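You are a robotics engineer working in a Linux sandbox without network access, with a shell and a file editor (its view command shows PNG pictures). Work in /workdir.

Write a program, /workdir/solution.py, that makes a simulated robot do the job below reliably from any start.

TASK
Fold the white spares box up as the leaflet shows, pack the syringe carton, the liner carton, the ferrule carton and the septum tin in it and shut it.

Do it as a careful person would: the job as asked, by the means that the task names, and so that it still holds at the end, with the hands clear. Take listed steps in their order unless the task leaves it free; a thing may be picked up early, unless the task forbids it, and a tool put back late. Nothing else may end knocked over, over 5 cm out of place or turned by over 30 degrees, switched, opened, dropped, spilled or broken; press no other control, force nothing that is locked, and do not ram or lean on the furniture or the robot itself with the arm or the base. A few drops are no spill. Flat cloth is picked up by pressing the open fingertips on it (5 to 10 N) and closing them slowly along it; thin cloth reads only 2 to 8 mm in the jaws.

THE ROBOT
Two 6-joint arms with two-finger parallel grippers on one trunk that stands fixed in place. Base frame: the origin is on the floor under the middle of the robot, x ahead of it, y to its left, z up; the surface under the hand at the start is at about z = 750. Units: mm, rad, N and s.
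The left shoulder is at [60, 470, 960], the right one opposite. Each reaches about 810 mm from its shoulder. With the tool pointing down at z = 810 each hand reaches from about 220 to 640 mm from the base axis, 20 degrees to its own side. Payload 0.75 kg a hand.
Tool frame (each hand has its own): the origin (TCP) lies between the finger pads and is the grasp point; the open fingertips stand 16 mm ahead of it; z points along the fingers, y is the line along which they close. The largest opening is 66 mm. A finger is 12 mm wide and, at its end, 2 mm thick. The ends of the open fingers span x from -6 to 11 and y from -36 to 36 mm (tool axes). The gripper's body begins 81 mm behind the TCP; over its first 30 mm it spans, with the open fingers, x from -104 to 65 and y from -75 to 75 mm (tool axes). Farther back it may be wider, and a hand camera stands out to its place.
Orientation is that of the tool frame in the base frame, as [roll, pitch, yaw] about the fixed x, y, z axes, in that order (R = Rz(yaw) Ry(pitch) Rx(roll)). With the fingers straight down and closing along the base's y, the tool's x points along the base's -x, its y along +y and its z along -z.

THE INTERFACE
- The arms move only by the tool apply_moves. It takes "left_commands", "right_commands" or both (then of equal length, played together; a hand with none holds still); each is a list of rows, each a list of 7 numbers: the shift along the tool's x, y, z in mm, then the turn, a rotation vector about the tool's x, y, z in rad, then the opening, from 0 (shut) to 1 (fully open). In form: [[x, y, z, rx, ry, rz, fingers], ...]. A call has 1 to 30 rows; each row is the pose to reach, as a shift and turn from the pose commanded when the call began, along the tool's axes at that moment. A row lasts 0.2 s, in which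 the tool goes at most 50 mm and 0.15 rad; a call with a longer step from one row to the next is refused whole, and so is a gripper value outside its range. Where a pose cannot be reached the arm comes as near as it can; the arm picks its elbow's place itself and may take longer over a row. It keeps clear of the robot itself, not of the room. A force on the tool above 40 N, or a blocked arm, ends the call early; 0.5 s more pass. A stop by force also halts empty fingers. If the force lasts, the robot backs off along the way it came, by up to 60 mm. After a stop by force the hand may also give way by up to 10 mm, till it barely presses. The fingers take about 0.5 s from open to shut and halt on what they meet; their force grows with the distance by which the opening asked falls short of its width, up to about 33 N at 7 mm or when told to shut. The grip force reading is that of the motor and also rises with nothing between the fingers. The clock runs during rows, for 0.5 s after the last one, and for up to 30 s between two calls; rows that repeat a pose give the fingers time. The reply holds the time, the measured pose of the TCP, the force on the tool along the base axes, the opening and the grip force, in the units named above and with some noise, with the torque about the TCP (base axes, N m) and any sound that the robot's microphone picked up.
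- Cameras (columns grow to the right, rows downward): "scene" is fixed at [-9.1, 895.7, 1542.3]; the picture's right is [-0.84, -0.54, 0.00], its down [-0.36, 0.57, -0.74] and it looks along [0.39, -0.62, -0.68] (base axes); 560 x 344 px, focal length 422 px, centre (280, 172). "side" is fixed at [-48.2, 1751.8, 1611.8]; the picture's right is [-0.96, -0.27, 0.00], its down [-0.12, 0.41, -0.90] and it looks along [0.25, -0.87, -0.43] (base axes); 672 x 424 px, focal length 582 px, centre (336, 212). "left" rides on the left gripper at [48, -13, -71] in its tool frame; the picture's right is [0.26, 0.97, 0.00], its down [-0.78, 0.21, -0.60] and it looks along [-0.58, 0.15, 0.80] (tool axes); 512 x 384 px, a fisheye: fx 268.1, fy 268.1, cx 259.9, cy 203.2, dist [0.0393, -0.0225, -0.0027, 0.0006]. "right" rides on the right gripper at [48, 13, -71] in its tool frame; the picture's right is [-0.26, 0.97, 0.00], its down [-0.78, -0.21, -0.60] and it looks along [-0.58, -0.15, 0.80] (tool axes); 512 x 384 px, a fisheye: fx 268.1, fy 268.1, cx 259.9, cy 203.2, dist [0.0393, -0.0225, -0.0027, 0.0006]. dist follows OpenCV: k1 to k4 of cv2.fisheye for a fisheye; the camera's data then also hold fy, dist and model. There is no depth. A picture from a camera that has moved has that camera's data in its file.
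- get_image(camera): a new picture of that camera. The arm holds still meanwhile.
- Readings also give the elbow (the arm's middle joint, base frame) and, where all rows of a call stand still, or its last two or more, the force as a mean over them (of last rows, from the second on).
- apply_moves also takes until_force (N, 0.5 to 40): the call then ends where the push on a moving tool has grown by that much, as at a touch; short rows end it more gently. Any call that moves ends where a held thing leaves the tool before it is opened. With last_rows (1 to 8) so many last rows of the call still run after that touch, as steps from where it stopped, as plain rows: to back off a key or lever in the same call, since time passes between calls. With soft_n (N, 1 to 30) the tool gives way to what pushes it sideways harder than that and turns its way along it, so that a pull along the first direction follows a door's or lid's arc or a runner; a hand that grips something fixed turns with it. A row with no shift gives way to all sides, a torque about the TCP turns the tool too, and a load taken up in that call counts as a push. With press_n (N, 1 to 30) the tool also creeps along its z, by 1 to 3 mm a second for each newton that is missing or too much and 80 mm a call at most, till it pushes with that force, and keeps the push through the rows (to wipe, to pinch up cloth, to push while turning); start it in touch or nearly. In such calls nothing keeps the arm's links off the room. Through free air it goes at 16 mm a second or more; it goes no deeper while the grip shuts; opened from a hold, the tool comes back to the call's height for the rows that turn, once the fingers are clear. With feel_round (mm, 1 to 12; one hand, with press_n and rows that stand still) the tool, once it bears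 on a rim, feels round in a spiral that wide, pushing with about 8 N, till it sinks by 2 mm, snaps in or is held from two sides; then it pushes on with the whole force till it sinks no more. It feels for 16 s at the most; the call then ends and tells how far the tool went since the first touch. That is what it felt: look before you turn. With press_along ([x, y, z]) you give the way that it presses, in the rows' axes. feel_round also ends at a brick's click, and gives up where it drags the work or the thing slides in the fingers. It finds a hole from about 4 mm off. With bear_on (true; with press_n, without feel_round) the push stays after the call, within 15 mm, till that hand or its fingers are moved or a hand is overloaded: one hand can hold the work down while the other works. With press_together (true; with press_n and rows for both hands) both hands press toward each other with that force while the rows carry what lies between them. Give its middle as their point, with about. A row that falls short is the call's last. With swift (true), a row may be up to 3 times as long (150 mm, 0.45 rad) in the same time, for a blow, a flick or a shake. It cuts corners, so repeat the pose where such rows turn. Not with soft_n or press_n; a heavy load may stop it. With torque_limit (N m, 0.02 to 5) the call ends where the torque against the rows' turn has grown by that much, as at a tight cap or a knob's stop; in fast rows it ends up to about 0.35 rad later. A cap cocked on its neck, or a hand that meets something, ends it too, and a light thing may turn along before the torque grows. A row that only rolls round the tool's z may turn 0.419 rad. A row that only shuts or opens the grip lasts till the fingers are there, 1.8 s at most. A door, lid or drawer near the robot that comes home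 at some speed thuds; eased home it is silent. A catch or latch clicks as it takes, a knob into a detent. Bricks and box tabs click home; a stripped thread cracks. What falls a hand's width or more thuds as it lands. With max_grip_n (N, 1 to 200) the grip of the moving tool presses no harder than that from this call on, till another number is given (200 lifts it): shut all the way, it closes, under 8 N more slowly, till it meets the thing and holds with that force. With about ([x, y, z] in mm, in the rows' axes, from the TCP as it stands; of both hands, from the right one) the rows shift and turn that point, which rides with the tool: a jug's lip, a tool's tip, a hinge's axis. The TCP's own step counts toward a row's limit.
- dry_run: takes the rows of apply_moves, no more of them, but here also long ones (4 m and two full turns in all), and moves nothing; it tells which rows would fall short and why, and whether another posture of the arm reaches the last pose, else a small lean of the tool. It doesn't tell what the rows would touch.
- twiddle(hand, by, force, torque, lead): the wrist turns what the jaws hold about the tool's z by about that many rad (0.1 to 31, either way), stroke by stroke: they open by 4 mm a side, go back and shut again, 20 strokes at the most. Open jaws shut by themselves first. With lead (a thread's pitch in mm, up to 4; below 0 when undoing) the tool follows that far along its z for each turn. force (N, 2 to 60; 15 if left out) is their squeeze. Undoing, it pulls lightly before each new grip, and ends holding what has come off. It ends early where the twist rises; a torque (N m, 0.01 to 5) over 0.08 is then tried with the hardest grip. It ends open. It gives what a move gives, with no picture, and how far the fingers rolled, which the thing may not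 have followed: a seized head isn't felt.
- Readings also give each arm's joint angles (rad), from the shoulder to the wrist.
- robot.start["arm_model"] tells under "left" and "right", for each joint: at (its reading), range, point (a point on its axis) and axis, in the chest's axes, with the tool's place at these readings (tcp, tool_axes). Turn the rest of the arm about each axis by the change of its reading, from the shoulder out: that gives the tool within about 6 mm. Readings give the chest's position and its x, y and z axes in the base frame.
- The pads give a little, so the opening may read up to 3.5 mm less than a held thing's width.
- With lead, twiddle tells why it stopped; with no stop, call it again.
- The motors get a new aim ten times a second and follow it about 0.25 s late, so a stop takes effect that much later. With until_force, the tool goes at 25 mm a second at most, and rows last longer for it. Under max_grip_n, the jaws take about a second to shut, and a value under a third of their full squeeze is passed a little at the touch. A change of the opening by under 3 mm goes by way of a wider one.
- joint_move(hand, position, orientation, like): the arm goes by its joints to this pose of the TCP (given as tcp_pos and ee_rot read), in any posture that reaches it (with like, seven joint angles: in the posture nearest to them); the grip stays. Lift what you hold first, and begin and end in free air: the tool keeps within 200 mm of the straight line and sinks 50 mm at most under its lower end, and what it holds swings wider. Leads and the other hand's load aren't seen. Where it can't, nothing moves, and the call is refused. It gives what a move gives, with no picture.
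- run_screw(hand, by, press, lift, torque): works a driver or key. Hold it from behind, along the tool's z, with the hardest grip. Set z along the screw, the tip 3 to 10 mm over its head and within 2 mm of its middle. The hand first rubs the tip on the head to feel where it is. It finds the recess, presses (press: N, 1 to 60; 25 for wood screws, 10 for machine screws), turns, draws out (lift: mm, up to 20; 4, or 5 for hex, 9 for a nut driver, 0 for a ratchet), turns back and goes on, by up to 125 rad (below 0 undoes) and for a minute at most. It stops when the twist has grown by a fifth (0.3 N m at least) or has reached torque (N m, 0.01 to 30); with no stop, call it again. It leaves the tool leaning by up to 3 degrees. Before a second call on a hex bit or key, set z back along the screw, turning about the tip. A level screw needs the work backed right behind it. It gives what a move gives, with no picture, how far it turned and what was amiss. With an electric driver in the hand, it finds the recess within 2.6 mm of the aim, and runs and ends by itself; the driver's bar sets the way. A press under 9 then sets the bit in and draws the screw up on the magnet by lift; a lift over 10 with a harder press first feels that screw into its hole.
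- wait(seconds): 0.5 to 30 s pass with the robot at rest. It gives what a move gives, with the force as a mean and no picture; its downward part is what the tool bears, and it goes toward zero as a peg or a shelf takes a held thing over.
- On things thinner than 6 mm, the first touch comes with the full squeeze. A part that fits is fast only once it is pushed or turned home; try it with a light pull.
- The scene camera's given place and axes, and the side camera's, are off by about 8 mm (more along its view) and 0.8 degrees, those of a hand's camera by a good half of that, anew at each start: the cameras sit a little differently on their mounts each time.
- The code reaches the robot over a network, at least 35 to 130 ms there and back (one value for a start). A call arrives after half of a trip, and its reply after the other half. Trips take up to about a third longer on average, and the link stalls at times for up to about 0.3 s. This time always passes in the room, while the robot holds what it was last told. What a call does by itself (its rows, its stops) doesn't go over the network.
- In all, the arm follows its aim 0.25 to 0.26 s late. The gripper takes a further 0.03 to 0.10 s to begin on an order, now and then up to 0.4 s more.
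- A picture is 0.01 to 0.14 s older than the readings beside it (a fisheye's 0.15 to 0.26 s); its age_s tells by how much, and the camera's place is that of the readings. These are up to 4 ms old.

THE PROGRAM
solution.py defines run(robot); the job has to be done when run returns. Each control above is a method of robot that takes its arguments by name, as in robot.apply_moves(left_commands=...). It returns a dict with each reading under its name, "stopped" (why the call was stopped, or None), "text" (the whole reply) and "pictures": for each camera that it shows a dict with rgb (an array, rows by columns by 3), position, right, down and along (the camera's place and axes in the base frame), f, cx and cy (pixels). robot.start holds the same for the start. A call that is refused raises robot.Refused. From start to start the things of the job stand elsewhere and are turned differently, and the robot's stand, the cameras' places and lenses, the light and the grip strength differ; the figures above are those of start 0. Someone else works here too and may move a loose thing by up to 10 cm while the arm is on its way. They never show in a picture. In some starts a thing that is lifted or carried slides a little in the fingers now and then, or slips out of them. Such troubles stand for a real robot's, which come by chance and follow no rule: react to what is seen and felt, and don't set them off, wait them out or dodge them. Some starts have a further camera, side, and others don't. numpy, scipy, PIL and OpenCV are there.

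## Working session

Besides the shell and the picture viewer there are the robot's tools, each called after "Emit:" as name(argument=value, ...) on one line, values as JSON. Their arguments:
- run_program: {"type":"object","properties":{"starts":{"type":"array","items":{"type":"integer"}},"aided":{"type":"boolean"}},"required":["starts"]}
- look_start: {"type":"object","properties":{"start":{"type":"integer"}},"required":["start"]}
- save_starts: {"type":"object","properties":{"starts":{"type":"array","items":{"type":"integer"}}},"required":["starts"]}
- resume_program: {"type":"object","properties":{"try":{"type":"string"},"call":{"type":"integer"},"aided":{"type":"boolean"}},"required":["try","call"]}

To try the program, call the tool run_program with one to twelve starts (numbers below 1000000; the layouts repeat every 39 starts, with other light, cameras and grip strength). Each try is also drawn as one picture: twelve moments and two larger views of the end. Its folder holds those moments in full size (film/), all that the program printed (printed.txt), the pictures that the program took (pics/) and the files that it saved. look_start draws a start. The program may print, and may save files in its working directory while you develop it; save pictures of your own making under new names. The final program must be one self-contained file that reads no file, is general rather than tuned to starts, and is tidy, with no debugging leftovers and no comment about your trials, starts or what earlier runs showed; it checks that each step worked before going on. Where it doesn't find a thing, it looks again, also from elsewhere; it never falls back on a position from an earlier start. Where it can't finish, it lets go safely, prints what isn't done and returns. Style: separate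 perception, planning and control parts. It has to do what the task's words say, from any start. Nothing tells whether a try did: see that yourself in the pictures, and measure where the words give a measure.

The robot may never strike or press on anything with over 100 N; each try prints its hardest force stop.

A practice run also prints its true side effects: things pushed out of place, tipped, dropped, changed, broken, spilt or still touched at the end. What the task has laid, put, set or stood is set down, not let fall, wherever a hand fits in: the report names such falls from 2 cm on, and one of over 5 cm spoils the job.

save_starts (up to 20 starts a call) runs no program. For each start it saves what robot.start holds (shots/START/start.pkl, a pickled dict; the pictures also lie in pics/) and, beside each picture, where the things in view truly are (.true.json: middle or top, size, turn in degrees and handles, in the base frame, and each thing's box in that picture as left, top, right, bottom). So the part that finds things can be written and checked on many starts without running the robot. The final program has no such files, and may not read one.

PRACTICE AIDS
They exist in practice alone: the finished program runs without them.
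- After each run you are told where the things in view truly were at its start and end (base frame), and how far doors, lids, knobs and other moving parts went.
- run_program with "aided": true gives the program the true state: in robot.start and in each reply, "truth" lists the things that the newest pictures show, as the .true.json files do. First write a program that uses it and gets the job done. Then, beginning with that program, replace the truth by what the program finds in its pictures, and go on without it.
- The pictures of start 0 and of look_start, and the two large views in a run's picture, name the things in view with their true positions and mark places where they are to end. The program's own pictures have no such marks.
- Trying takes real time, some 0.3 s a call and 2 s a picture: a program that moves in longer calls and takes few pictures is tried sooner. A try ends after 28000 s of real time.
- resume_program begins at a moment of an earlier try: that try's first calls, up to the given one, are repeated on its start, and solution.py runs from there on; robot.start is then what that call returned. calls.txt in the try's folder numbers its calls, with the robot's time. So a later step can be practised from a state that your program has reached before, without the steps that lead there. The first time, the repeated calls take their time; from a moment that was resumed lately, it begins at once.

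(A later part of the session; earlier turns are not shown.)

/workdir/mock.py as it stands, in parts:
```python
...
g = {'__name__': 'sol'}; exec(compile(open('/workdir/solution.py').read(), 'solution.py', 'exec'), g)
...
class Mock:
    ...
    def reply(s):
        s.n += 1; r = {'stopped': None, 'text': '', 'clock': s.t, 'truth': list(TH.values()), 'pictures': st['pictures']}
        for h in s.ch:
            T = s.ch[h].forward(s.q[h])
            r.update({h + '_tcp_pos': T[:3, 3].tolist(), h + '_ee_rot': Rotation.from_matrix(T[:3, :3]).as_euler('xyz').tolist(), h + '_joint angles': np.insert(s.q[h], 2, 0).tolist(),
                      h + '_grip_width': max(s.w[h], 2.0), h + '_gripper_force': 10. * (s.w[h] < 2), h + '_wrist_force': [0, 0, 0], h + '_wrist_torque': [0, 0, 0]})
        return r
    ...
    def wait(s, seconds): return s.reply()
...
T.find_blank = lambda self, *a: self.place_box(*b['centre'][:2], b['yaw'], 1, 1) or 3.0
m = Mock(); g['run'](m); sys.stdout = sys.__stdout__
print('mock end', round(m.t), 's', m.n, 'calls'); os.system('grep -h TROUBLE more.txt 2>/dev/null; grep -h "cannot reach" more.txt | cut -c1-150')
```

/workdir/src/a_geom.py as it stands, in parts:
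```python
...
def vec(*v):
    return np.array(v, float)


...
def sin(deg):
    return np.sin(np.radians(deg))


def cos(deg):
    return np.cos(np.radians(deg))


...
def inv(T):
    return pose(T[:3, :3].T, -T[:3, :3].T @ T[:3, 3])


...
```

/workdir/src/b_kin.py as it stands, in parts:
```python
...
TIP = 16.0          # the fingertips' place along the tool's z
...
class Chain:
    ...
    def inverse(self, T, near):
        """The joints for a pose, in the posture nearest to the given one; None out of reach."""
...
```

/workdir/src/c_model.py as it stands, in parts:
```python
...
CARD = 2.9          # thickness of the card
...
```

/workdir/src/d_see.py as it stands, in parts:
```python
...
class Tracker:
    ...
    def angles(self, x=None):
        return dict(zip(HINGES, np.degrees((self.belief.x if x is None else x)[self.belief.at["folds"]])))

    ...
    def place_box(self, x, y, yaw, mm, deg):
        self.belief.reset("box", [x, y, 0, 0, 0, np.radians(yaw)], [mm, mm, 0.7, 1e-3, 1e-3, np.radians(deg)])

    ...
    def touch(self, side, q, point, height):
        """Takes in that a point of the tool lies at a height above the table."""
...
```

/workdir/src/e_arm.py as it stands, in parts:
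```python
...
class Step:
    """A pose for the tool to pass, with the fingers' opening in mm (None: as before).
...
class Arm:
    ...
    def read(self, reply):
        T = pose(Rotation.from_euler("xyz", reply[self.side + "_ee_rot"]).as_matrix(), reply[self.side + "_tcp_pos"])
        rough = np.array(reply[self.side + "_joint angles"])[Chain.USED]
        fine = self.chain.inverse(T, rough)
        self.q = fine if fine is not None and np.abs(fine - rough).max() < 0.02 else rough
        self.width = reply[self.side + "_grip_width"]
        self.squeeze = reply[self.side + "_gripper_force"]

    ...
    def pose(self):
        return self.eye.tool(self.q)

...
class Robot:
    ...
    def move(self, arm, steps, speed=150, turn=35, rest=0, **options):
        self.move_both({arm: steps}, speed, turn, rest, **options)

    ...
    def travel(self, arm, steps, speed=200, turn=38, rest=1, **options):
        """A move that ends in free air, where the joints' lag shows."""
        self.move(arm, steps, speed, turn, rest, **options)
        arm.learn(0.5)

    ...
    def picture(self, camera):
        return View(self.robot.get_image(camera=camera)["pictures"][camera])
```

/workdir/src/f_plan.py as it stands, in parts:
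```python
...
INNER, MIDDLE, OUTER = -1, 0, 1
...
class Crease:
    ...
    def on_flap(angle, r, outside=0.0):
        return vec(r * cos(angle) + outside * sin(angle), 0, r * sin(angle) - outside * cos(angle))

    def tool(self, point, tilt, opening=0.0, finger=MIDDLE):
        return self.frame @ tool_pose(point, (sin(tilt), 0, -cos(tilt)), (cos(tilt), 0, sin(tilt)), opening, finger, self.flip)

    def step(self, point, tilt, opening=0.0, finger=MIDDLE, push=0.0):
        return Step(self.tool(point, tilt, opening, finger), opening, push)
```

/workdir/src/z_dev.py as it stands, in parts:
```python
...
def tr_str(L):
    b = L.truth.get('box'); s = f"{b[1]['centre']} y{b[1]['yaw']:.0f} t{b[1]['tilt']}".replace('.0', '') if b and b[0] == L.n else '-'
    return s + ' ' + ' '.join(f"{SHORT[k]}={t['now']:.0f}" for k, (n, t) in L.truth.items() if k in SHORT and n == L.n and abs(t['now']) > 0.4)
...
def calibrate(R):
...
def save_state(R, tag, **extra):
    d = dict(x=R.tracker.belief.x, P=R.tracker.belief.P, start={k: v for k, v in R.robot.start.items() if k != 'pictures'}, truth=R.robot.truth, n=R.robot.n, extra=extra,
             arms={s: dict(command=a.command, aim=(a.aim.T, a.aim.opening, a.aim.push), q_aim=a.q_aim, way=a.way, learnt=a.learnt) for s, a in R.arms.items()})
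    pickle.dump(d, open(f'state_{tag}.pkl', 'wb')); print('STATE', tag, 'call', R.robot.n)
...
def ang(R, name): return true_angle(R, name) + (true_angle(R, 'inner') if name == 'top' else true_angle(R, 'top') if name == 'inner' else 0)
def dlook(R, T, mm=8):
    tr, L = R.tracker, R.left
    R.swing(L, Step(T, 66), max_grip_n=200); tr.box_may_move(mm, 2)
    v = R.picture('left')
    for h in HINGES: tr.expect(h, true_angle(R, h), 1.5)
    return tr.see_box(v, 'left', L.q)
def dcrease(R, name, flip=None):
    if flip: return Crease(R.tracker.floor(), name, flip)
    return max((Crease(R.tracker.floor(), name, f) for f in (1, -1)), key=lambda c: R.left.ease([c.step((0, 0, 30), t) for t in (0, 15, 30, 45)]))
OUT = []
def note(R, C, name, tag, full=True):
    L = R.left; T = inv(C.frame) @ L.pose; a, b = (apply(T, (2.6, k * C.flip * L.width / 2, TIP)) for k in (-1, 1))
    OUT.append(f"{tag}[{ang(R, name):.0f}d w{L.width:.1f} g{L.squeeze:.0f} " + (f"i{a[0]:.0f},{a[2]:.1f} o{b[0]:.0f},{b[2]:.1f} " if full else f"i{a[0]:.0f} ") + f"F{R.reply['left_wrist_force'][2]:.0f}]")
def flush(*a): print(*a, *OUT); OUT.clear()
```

Emit:
run_program(starts=[0], aided=true)

```text
start 0: the program ran to its end; ended at 353 s after 252 calls; force stops 0; side effects: none; picture: runs/018_start0/film.png
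truly, at the start (base frame, mm): white spares box middle [412.0, 257.0, 751.0], turned 0.0 degrees; syringe carton middle [466.0, -183.0, 764.0], turned -121.0 degrees; white spares box inside top [412.0, 259.0, 753.0], turned 0.0 degrees; liner carton middle [404.0, -131.0, 763.0], turned -126.0 degrees; ferrule carton middle [351.0, -59.0, 763.0], turned -119.0 degrees; septum tin middle [304.0, -132.0, 764.0], turned -123.0 degrees; grey picking tray middle [392.0, -135.0, 756.0], turned -123.0 degrees; white spares box left side middle [294.0, 257.0, 751.0], turned to 0.0 degrees (shut 90.0, open 0.0); white spares box front wall middle [413.0, 149.0, 751.0], turned to -0.0 degrees (shut 90.0, open 0.0); white spares box left front ear middle [295.0, 149.0, 751.0], turned to -0.0 degrees (shut 90.0, open 0.0); white spares box wall top middle [413.0, 119.0, 751.0], turned to -0.0 degrees (shut 90.0, open 0.0); white spares box inner wall middle [413.0, 90.0, 751.0], turned to -0.0 degrees (shut 90.0, open 0.0); white spares box back wall middle [412.0, 366.0, 751.0], turned to -0.0 degrees (shut 90.0, open 0.0); white spares box left back ear middle [294.0, 364.0, 751.0], turned to 0.0 degrees (shut 90.0, open 0.0); headspace cap middle [605.0, -64.0, 821.0], turned -90.0 degrees; white spares box right side middle [530.0, 258.0, 751.0], turned to 0.0 degrees (shut 90.0, open 0.0)
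truly, at the end (base frame, mm): white spares box middle [448.0, 196.0, 752.0], turned 2.0 degrees; syringe carton middle [466.0, -183.0, 764.0], turned -121.0 degrees; white spares box inside top [447.0, 198.0, 753.0], turned 2.0 degrees; liner carton middle [404.0, -131.0, 763.0], turned -126.0 degrees; ferrule carton middle [351.0, -59.0, 763.0], turned -119.0 degrees; septum tin middle [304.0, -132.0, 764.0], turned -123.0 degrees; white spares box inner wall middle [455.0, 29.0, 752.0], turned to 0.2 degrees (shut 90.0, open 0.0); white spares box wall top middle [453.0, 58.0, 752.0], turned to 1.0 degrees (shut 90.0, open 0.0); white spares box front wall middle [452.0, 88.0, 752.0], turned to -0.0 degrees (shut 90.0, open 0.0); white spares box right front ear middle [570.0, 94.0, 752.0], turned to 0.2 degrees (shut 90.0, open 0.0); white spares box left front ear middle [334.0, 84.0, 752.0], turned to 0.0 degrees (shut 90.0, open 0.0); headspace vial middle [605.0, 40.0, 787.0], turned -90.0 degrees; headspace cap middle [605.0, 40.0, 821.0], turned -90.0 degrees; headspace vial middle [613.0, -12.0, 787.0], turned -90.0 degrees; headspace cap middle [613.0, -12.0, 821.0], turned -90.0 degrees; vial cap middle [609.0, 99.0, 782.0], turned -89.0 degrees
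truly, parts that move: white spares box left side turns from 90 (shut) to 0 (open) degrees: 0 at the start, 0 to 0 on the way, 0 at the end; white spares box front wall turns from 90 (shut) to 0 (open) degrees: -0 at the start, -0.2 to -0 on the way, -0 at the end; white spares box left front ear turns from 90 (shut) to 0 (open) degrees: -0 at the start, -0 to -0 on the way, 0 at the end; white spares box wall top turns from 90 (shut) to 0 (open) degrees: -0 at the start, -0 to 8 on the way, 1 at the end; white spares box inner wall turns from 90 (shut) to 0 (open) degrees: -0 at the start, -0.1 to 7.4 on the way, 0.2 at the end; white spares box back wall turns from 90 (shut) to 0 (open) degrees: -0 at the start, -0.2 to -0 on the way, -0.1 at the end; white spares box left back ear turns from 90 (shut) to 0 (open) degrees: 0 at the start, 0 to 0.2 on the way, 0.2 at the end; white spares box right side turns from 90 (shut) to 0 (open) degrees: 0 at the start, 0 to 0.2 on the way, 0.2 at the end
```

```bash
cd /workdir && sed -n '9,$p' runs/018_start0/more.txt | sed 's/t\[.d w[0-9.]* g[0-9] /[/' | sort -s -k1,1 | cut -c1-220
```

```text
[448, 196, 752] y2 t0 top=1
flap -1.0 3 [i-12,1.6 o49,0.8 F19] -0.8:0.1/60.7/0.47 -0.8:0.2/56.9/0.47 0.4:0.6/56.9/0.96 1.4:0.4/44.5/0.65 2.4:0.4/40.5/0.73 4.9:0.4/40.5/0.69 10.1:0.4/23.3/0.10
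flap -1.6 3 [i-12,1.5 o49,0.2 F19] -1.3:0.4/61.3/0.42 -1.7:0.5/57.6/0.32 -0.7:1.7/57.6/0.82 0.6:3.4/57.6/1.00 2.1:3.0/57.6/0.85 4.7:1.5/40.2/0.52 9.3:1.4/30.0/0.32
flap -2.2 3 [i-13,1.7 o48,-0.5 F19] -2.0:1.3/61.4/0.44 -2.2:1.4/58.8/0.94 -1.3:2.7/58.8/0.98 -0.0:4.3/58.5/1.05 1.5:6.3/58.2/1.08 4.2:1.1/57.3/0.95 8.7:1.1/35.3/0.34
flap -2.8 3 [i-11,2.1 o50,-0.7 F17] -2.6:1.1/61.0/-0.53 -2.5:1.1/58.8/0.08 -1.3:1.6/55.6/0.84 -0.4:2.8/55.6/0.74 1.1:4.8/55.6/0.87 3.9:8.1/55.6/0.80 8.1:0.8/39.1/0.44
flap -3.4 3 [i-11,2.7 o49,-0.5 F15] -3.1:0.8/59.9/-0.49 -2.8:0.8/54.2/-0.31 -2.0:0.8/50.5/0.53 -1.1:1.8/50.5/0.69 0.5:3.7/50.4/0.69 3.2:6.8/50.0/0.71 7.6:11.8/50.0/0.60
flap -1.0 8 [i-11,2.0 o49,1.0 F17] -1.0:0.1/60.2/0.37 -1.0:0.2/55.5/0.85 0.2:1.5/55.5/0.91 1.3:1.9/55.5/0.85 3.2:3.8/54.8/0.83 5.8:7.0/54.7/0.79 10.2:12.6/54.2/0.79
flap -1.6 8 [i-12,1.8 o49,-0.0 F14] -1.7:0.1/60.9/0.31 -1.8:0.2/57.4/0.37 -0.8:1.4/57.4/0.76 0.8:3.5/57.5/0.83 2.0:5.2/57.5/0.81 4.7:8.5/57.4/0.86 9.3:0.3/43.5/0.25
flap -2.2 8 [i-13,2.0 o48,-0.0 F15] -1.9:0.3/60.6/0.37 -2.2:0.3/57.5/0.42 -1.2:1.4/57.5/0.85 0.2:3.2/57.4/0.87 1.6:5.1/57.4/0.86 4.5:8.9/57.3/0.81 8.9:14.5/56.8/0.87
flap -2.8 8 [i-13,2.3 o48,-0.4 F14] -2.6:0.2/60.6/-0.34 -2.7:0.1/53.6/0.09 -1.8:1.0/53.2/0.65 -0.5:2.6/53.2/0.68 1.3:4.8/53.2/0.65 3.6:7.6/53.5/0.67 8.0:13.0/52.8/0.62
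flap -3.4 8 [i-12,3.0 o48,-0.6 F17] -3.5:0.1/60.5/-0.59 -2.9:0.2/48.8/-0.32 -2.2:0.8/48.1/0.61 -0.8:2.4/48.1/0.58 0.6:4.0/48.0/0.61 3.2:6.9/48.0/0.57 7.7:11.9/47.7/0.62
inner -1.0 3 [i-11,1.0 o55,0.7 F16] -0.3:0.3/66.3/0.19 -0.4:0.6/61.7/0.77 0.6:0.7/61.2/1.06 1.6:0.7/50.3/0.88 2.8:0.7/50.4/0.98 5.9:0.7/46.5/0.96 10.1:0.7/30.2/0.31
inner -1.6 3 [i-10,0.9 o56,-0.3 F14] -1.0:0.7/65.9/0.26 -1.0:0.8/63.4/1.03 0.3:2.3/63.4/1.07 1.4:2.4/63.4/1.05 3.1:2.3/61.7/0.66 5.1:2.2/50.5/0.99 9.6:2.0/38.5/0.11
inner -2.2 3 [i-12,1.0 o54,-1.1 F15] -1.8:1.9/66.0/0.21 -1.6:2.0/61.8/0.80 -0.8:2.9/61.9/1.11 0.4:4.3/62.1/1.07 2.2:6.2/62.1/1.08 4.5:7.8/61.7/1.09 9.3:2.3/49.7/0.34
inner -2.8 3 [i-11,0.9 o56,-1.7 F16] -2.3:2.1/66.3/0.27 -2.4:2.1/62.9/0.96 -1.4:3.0/62.9/1.11 0.1:4.7/62.8/1.04 1.6:6.2/62.8/1.02 4.2:7.7/62.8/1.03 8.7:2.4/48.3/0.53
inner -3.4 3 [i-10,0.9 o56,-2.1 F14] -2.6:2.2/65.7/0.02 -2.6:2.3/62.4/0.97 -1.9:3.0/62.4/1.18 -0.5:4.6/62.4/1.08 1.1:6.4/61.9/1.09 3.9:9.5/61.8/1.01 8.3:14.1/61.9/1.03
inner -1.0 8 [i-10,1.4 o56,0.8 F12] -0.5:0.9/65.9/0.11 -0.4:1.1/60.4/0.92 0.9:1.7/60.4/1.01 2.0:1.4/45.4/0.50 3.3:1.4/32.5/0.85
inner -1.6 8 [i-9,0.8 o57,-0.1 F13] -0.8:1.3/65.9/0.19 -0.6:1.6/63.1/0.91 0.1:2.5/63.1/0.92 1.3:3.8/63.1/1.02 2.8:5.7/63.4/0.97 5.4:2.4/51.0/0.32 9.7:2.3/35.9/0.70
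inner -2.2 8 [i-8,1.0 o58,-0.8 F13] -1.6:2.2/65.9/0.18 -1.3:2.7/61.9/0.96 -0.3:3.9/61.9/1.09 0.8:5.2/61.9/1.05 2.4:7.1/61.7/1.11 5.3:10.5/61.6/1.00 9.6:15.4/61.3/1.03
inner -2.8 8 [i-10,1.0 o56,-1.3 F12] -2.0:1.0/66.2/0.33 -2.1:1.2/61.7/1.02 -1.1:2.3/61.7/1.03 0.2:3.8/61.5/1.03 1.9:5.8/61.5/1.08 4.5:8.8/61.4/1.04 9.0:13.8/61.4/1.08
inner -3.4 8 the left arm cannot reach [457.  30. 767.]
```

```bash
cd /workdir && cat > exp/lib.py <<'E'
def tilt_of(R, C):
    T = inv(C.frame) @ R.left.pose; return np.degrees(np.arctan2(T[0, 2], -T[2, 2]))
def mom(R, C): return (inv(C.frame)[:3, :3] @ R.reply['left_wrist_torque'])[1]
def pinch(R, name, C, N=18, roll=42):
    tr, L = R.tracker, R.left; n = C.length; n0 = n - (4 if name == 'top' else 0)
    w = min(66, n + 16); P = vec(n + 3.5 - w, 0, CARD / 2)
    R.travel(L, [C.step(P + 20 * Z, 1, w, INNER), C.step(P + 7 * Z, 1, w, INNER)], speed=100)
    R.move(L, [C.step(P, 1, w, INNER, 10)], speed=25, rest=1)
    tr.touch('left', L.q, (2.6, -C.flip * L.width / 2, TIP), CARD); C = dcrease(R, name, C.flip)
    R.move(L, [C.step(P, -4.5, w, INNER, 10)], turn=15, rest=1); OUT.append(f"{tilt_of(R, C):.1f}/{mom(R, C):.1f}")
    tr.touch('left', L.q, (2.6, C.flip * L.width / 2, TIP), 0); C = dcrease(R, name, C.flip)
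    R.move(L, [C.step(P, -2.0, w, INNER, N)], turn=15); e = -2.0 - tilt_of(R, C); OUT.append(f"{tilt_of(R, C):.1f}/{mom(R, C):.1f}")
    E = vec(n - 0.5, 0, -CARD / 2); c = w - 8
    R.move(L, [Step(C.tool(P, -2.0 + e, w - 5, INNER), c, N)], rest=2); note(R, C, name, f's{mom(R, C):.1f}', False)
    rows = [Step(C.tool(E, -3.8 + e, c + 1, OUTER), c, N)] * 2
    for f in np.linspace(0, 1, 7)[1:]:
        c = w - 8 + f * (n0 - 5 - (w - 8)); t = -3.8 + 5.5 * f
        rows.append(Step(C.tool((n - 0.5 - (c + 2), 0, CARD / 2), t + e, c + 2, INNER), c, N))
    R.move(L, rows); note(R, C, name, 'r', False)
    w = c + 2; P = vec(n - 0.5 - w, 0, CARD / 2)
    R.move(L, [Step(C.tool(P - X * r / 6, r, w, INNER), c, N) for r in (5, 12, 22, 32, roll)], turn=25); note(R, C, name, 'R', False)
    ok = L.squeeze > 2
    R.move(L, [Step(C.tool(P + 12 * Z, roll, w, INNER), c), C.step((n / 2, 0, 60), roll * .6, 66)])
    return ok
def fork(R, name, C, a0, force=200):
    L = R.left; n = C.length
    E = C.on_flap(a0, n, CARD / 2); zt = 3.0; h = E[2] - zt; w = min(E[0] + 12, 66)
    R.travel(L, [C.step((E[0] + 5, 0, zt + 20), 0, w, OUTER), C.step((E[0] + 5, 0, zt + 5), 0, w, OUTER)], speed=100)
    R.move(L, [C.step((E[0] + 5, 0, zt), 0, w, OUTER)], speed=30)
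    def at(a, opening=0):
        E = C.on_flap(a, n, CARD / 2); w = h / np.tan(np.radians(a)) + CARD / sin(a)
        return Step(C.tool(E - h * Z, 0, min(w, E[0]), OUTER), opening)
    R.move(L, [at(a0)], rest=2, max_grip_n=force); note(R, C, name, 'met')
    for part in ((a0 + 4, a0 + 8, 32), (40, 50), (62, 76, 90)):
        try: R.move(L, [at(a) for a in part], speed=40)
        except Trouble as e: OUT.append(str(e)[30:60])
        note(R, C, name, 'f', False)
    return n - h
def flatten(R, name, C, r):
    L = R.left
    R.move(L, [Step(C.tool(C.on_flap(a, r), a - 90), 0) for a in (95, 105, 120, 135)], max_grip_n=200); note(R, C, name, '135', False)
    R.move(L, [C.step(C.on_flap(a, r, CARD / 2), t, w, OUTER) for a, t, w in ((137, 42, 10), (140, 30, 22), (145, 15, 30), (150, -3, 30))]); note(R, C, name, '150', False)
    R.move(L, [C.step(C.on_flap(a, r, CARD / 2), -3, 30, OUTER) for a in (160, 170)], speed=40)
    R.move(L, [C.step((-r, 0, CARD * 1.5), -3, 30, OUTER, 12)], speed=30, rest=2); note(R, C, name, 'flat')
    R.move(L, [C.step(C.on_flap(a, r, CARD / 2), -3, 30, OUTER) for a in (170, 155, 140, 125, 110, 100, 90, 80)], speed=50); note(R, C, name, 'back', False)
    R.move(L, [C.step(C.on_flap(80, r) + 40 * Z, 0, 30, OUTER)])
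E
cat > exp/e12.py <<'E'
def experiment(R):
    calibrate(R); tr, L = R.tracker, R.left
    for name, force in (('side_r', 200), ('side_l', 12), ('flap', 200), ('wing_r', 12), ('wing_l', 200), ('top', 200)):
        C = dcrease(R, name); n = C.length
        try:
            for attempt in range(3):
                dlook(R, C.tool((n / 2, 0, 85), 0)); C = dcrease(R, name, C.flip)
                ok = pinch(R, name, C); flush(name)
                if ok: break
            else: continue
            for attempt in range(2):
                dlook(R, C.tool((n / 2, 0, 85), 0), 12); C = dcrease(R, name, C.flip); a0 = max(10, tr.angles()[name] + (tr.angles()['inner'] * .88 if name == 'top' else 0)); note(R, C, name, f'est{a0:.0f}', False)
                r = fork(R, name, C, a0, force if attempt == 0 else 212 - force); flush(name)
                if L.width > 0.8: break
            else: continue
            flatten(R, name, C, r); dlook(R, C.tool((0, 0, 110), 0), 12); flush(name)
        except Trouble as e:
            flush(name, 'TROUBLE', str(e)[:90]); R.move(L, [Step(pose(None, Z * 10) @ L.aim.T), Step(pose(None, Z * 80) @ L.aim.T, 66)], max_grip_n=200)
        print('   ', tr_str(R.robot))
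    save_state(R, 'a'); R.robot.wait(seconds=20); R.picture('scene'); print(tr_str(R.robot))
E
sed -i 's#src/z_dev.py exp#src/z_dev.py exp/lib.py exp#' mk; ./mk e12 && python3 mock.py 0
```

```text
ok
mock end 271 s 169 calls
```

Emit:
run_program(starts=[0], aided=true)

```text
start 0: the program ran to its end; ended at 223 s after 134 calls; force stops 1, the hardest at 40 N; side effects: none; picture: runs/019_start0/film.png
truly, at the start (base frame, mm): white spares box middle [412.0, 257.0, 751.0], turned 0.0 degrees; syringe carton middle [466.0, -183.0, 764.0], turned -121.0 degrees; white spares box inside top [412.0, 259.0, 753.0], turned 0.0 degrees; liner carton middle [404.0, -131.0, 763.0], turned -126.0 degrees; ferrule carton middle [351.0, -59.0, 763.0], turned -119.0 degrees; septum tin middle [304.0, -132.0, 764.0], turned -123.0 degrees; grey picking tray middle [392.0, -135.0, 756.0], turned -123.0 degrees; white spares box left side middle [294.0, 257.0, 751.0], turned to 0.0 degrees (shut 90.0, open 0.0); white spares box front wall middle [413.0, 149.0, 751.0], turned to -0.0 degrees (shut 90.0, open 0.0); white spares box left front ear middle [295.0, 149.0, 751.0], turned to -0.0 degrees (shut 90.0, open 0.0); white spares box wall top middle [413.0, 119.0, 751.0], turned to -0.0 degrees (shut 90.0, open 0.0); white spares box inner wall middle [413.0, 90.0, 751.0], turned to -0.0 degrees (shut 90.0, open 0.0); white spares box back wall middle [412.0, 366.0, 751.0], turned to -0.0 degrees (shut 90.0, open 0.0); white spares box left back ear middle [294.0, 364.0, 751.0], turned to 0.0 degrees (shut 90.0, open 0.0); headspace cap middle [605.0, -64.0, 821.0], turned -90.0 degrees; white spares box right side middle [530.0, 258.0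, 751.0], turned to 0.0 degrees (shut 90.0, open 0.0)
truly, at the end (base frame, mm): white spares box middle [489.0, 188.0, 752.0], turned -3.0 degrees; syringe carton middle [466.0, -183.0, 764.0], turned -121.0 degrees; white spares box inside top [489.0, 190.0, 753.0], turned -3.0 degrees; liner carton middle [404.0, -131.0, 763.0], turned -126.0 degrees; ferrule carton middle [351.0, -59.0, 763.0], turned -119.0 degrees; septum tin middle [304.0, -132.0, 764.0], turned -123.0 degrees; white spares box left lid wing middle [404.0, 407.0, 770.0], turned to 65.0 degrees (shut 90.0, open 0.0); white spares box left back ear middle [377.0, 301.0, 752.0], turned to 0.3 degrees (shut 90.0, open 0.0); white spares box lid middle [500.0, 399.0, 752.0], turned to -0.0 degrees (shut 90.0, open 0.0); white spares box lid flap middle [504.0, 488.0, 770.0], turned to 54.6 degrees (shut 90.0, open 0.0); grey picking tray middle [392.0, -135.0, 756.0], turned -123.0 degrees; white spares box back wall middle [495.0, 296.0, 752.0], turned to 0.0 degrees (shut 90.0, open 0.0); white spares box left side middle [371.0, 194.0, 752.0], turned to 0.2 degrees (shut 90.0, open 0.0); white spares box left front ear middle [366.0, 87.0, 752.0], turned to 0.2 degrees (shut 90.0, open 0.0); white spares box inner wall middle [480.0, 21.0, 752.0], turned to 0.0 degrees (shut 90.0, open 0.0); white spares box right lid wing middle [607.0, 397.0, 752.0], turned to 0.1 degrees (shut 90.0, open 0.0)
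truly, parts that move: white spares box left side turns from 90 (shut) to 0 (open) degrees: 0 at the start, -0.1 to 0.2 on the way, 0.2 at the end; white spares box front wall turns from 90 (shut) to 0 (open) degrees: -0 at the start, -0 to 0.1 on the way, 0 at the end; white spares box left front ear turns from 90 (shut) to 0 (open) degrees: -0 at the start, -0 to 0.2 on the way, 0.2 at the end; white spares box wall top turns from 90 (shut) to 0 (open) degrees: -0 at the start, -0 to -0 on the way, 0 at the end; white spares box inner wall turns from 90 (shut) to 0 (open) degrees: -0 at the start, -0 to -0 on the way, 0 at the end; white spares box back wall turns from 90 (shut) to 0 (open) degrees: -0 at the start, -0.2 to -0 on the way, 0 at the end; white spares box left back ear turns from 90 (shut) to 0 (open) degrees: 0 at the start, 0 to 0.3 on the way, 0.3 at the end; white spares box right side turns from 90 (shut) to 0 (open) degrees: 0 at the start, 0 to 1.5 on the way, 0.9 at the end
```

```bash
cd /workdir && sed -n '9,$p' runs/019_start0/more.txt | cut -c1-220
```

```text
side_r TROUBLE stopped in row 8 (left hand): the force on the tool passed its limit at 40 N (the readings -3.7/-0.6 -1.5/1.3 s0.9[0d w60.4 g7 i-3 F18]
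    [412, 257, 752] y0 t0 side_r=0
side_l -5.0/-1.0 -3.5/0.2 s0.2[-0d w58.0 g0 i-12 F3] r[-0d w48.5 g0 i-3 F4] R[0d w48.1 g0 i-8 F6]
side_l -5.0/-1.2 -3.1/-0.0 s0.3[0d w58.1 g0 i-12 F5] r[0d w48.2 g0 i-2 F5] R[0d w47.3 g0 i-6 F10]
side_l -4.6/-1.3 -2.7/-0.3 s0.2[0d w58.7 g2 i-10 F12] r[0d w48.7 g1 i-3 F8] R[0d w47.2 g0 i-6 F10]
flap -5.8/-0.6 -2.6/0.2 s0.8[1d w57.6 g13 i-14 F19] r[5d w43.7 g9 i-4 F22] R[45d w42.0 g9 i-2 F18]
flap est18[18d w65.9 g0 i-7 F-9] met[24d w26.2 g32 i7,7.3 o33,6.9 F17] f[43d w13.2 g33 i15 F-0] f[64d w6.6 g32 i17 F-0] f[88d w1.9 g33 i-1 F-6]
flap 135[132d w1.9 g33 i-27 F5] 150[66d w30.0 g0 i-64 F-8] flat[65d w30.0 g0 i-69,3.6 o-39,1.7 F5] back[56d w30.0 g0 i-26 F4]
    [447, 198, 752] y2 t0 flap=54
wing_r TROUBLE the left arm cannot reach [528. 419. 777.] -3.7/-0.5 -1.3/1.1 s0.2[0d w55.9 g8 i-6 F15] r[5d w44.3 g14 i3 F23]
    [447, 197, 752] y2 t0 side_r=0 wing_r=1 flap=54
wing_l -4.4/-1.6 -2.5/-0.1 s0.4[1d w53.1 g1 i-15 F8] r[4d w41.0 g5 i-6 F7] R[0d w38.4 g0 i-6 F14]
wing_l -4.6/-1.9 -2.4/-0.3 s0.6[0d w54.3 g5 i-16 F14] r[4d w42.2 g6 i-5 F9] R[0d w38.4 g0 i-5 F14]
wing_l -4.4/-1.8 -2.5/-0.6 s0.6[0d w55.1 g7 i-17 F17] r[4d w42.1 g7 i-5 F9] R[45d w41.6 g6 i-7 F19]
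wing_l est18[18d w65.6 g0 i-5 F-3] met[33d w20.0 g33 i6,11.5 o26,10.8 F13] f[50d w10.5 g33 i11 F3] f[71d w4.7 g33 i9 F-2] f[86d w2.0 g33 i-4 F2]
wing_l 135[133d w2.0 g34 i-30 F5] 150[128d w30.6 g1 i-60 F-1] flat[85d w30.8 g2 i-67,2.2 o-37,0.6 F7] back[65d w30.5 g0 i-23 F-6]
    [489, 188, 752] y-3 t0 wing_l=65 flap=55
top TROUBLE the left arm cannot reach [482.  13. 852.]
    [489, 188, 752] y-3 t0 wing_l=65 flap=55
STATE a call 132
[489, 188, 752] y-3 t0 wing_l=65 flap=55
```

```bash
cd /workdir && cat >> exp/lib.py <<'E'
def pin_close(R, name, C, a0, hold=0, N=12, r=22):
    L = R.left; n = C.length
    E = C.on_flap(a0, n, CARD / 2); t0 = 8; w = 66; d = min(w * cos(t0) - E[0] - 6, n - 6); P = vec(-d, 0, CARD / 2)
    R.travel(L, [C.step(P + 60 * Z, t0, w, INNER), C.step(P + 7 * Z, t0, w, INNER)], speed=100)
    R.move(L, [C.step(P, t0, w, INNER, 10)], speed=25, rest=1); note(R, C, name, 'pin', False)
    def at(a):
        v = C.on_flap(a, r, CARD / 2) - P
        return C.step(P, np.degrees(np.arctan2(v[2], v[0])), np.linalg.norm(v), INNER, 10)
    R.move(L, [at(a) for a in (70, 95, 125, 152)], turn=20, speed=25, rest=1); note(R, C, name, 'A')
    T = C.on_flap(155, r, CARD / 2)
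    R.move(L, [C.step(T, 12, n - r + 4, OUTER), C.step(C.on_flap(163, r, CARD / 2), -3, n - r + 14, OUTER)], turn=25); note(R, C, name, 'B', False)
    R.move(L, [C.step((-r, 0, CARD * 1.5), -3, n - r + 14, OUTER, N)], speed=30, rest=2); note(R, C, name, 'flat')
    if hold: R.robot.wait(seconds=hold)
    R.move(L, [C.step(C.on_flap(a, r, CARD / 2), -3, n - r + 14, OUTER) for a in (165, 150, 135, 120, 105, 90, 75, 60)], speed=50)
    R.move(L, [C.step(C.on_flap(60, r) + 60 * Z, 0, n - r + 14, OUTER)]); note(R, C, name, 'rest', False)
def regrip(R, name, C, a0, path, hold=0):
    L = R.left; r = C.length - 12; t = max(a0 - 90, -15)
    R.travel(L, [C.step(C.on_flap(a0, r) + 40 * Z, t, 24), C.step(C.on_flap(a0, r), t, 24)], speed=100)
    R.move(L, [Step(C.tool(C.on_flap(90 + t, r), t), 0)], rest=2); a = 90 + t
    for b in path:
        R.move(L, [Step(C.tool(C.on_flap(x, r), x - 90), 0) for x in np.linspace(a, b, 5)[1:]]); a = b; note(R, C, name, f'{b}', False)
        if hold and b == max(path): R.robot.wait(seconds=hold)
    R.move(L, [Step(L.aim.T, 30)], rest=2); R.move(L, [C.step(C.on_flap(a, r) + 50 * Z, 0, 30)]); note(R, C, name, 'rest', False)
E
cat > exp/e13.py <<'E'
RESUME = '/workdir/runs/019_start0/state_a.pkl'
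def experiment(R):
    tr, L = R.tracker, R.left
    def prep(name):
        C = dcrease(R, name); s = dlook(R, C.tool((0, 0, 110), 0), 10); OUT.append(f"{s:.2f} {tr_str(R.robot)[:20]}"); return dcrease(R, name, C.flip), ang(R, name)
    b = R.robot.truth['box'][1]; tr.place_box(*b['centre'][:2], b['yaw'], 2, 1)
    name = 'wing_l'
    regrip(R, name, *prep(name), (135, 75)); flush('again')
    regrip(R, name, *prep(name), (135, 75), 30); flush('hold')
    pin_close(R, name, *prep(name)); flush('flat')
    pin_close(R, name, *prep(name), N=25); flush('flat hard')
    pin_close(R, name, *prep(name), hold=30); flush('flat hold')
    regrip(R, name, *prep(name), (50,)); flush('reverse')
    name = 'flap'
    pin_close(R, name, *prep(name)); flush('flat')
    pin_close(R, name, *prep(name), N=20, r=10); flush('flat near')
    regrip(R, name, *prep(name), (135, 100)); flush('again')
    prep(name); flush(); R.robot.wait(seconds=30); R.picture('left'); print(tr_str(R.robot))
E
./mk e13; tail -3 runs/019_start0/calls.txt | cut -c1-100; cat > /tmp/p.py <<'E'
s=open('/workdir/mock.py').read()
s=s.replace("m = Mock(); g['run']","""m = Mock()
if g.get('RESUME'):
    d = pickle.load(open(g['RESUME'], 'rb')); m.q = {h: a['q_aim'].copy() for h, a in d['arms'].items()}
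    for h, a in d['arms'].items(): m.q[h] = m.ch[h].inverse(a['command'], m.q[h])
    TH = {k: v[1] for k, v in d['truth'].items()}; m.start = m.reply()
g['run']""")
open('/workdir/mock.py','w').write(s)
E
python3 /tmp/p.py; python3 mock.py 0
```

```text
ok
132 202.6 s apply_moves
133 223.1 s wait
134 223.2 s get_image
TROUBLE the left arm cannot reach [390. 408. 795.]
TROUBLE the left arm cannot reach [390. 408. 795.]
mock end 66 s 44 calls
```

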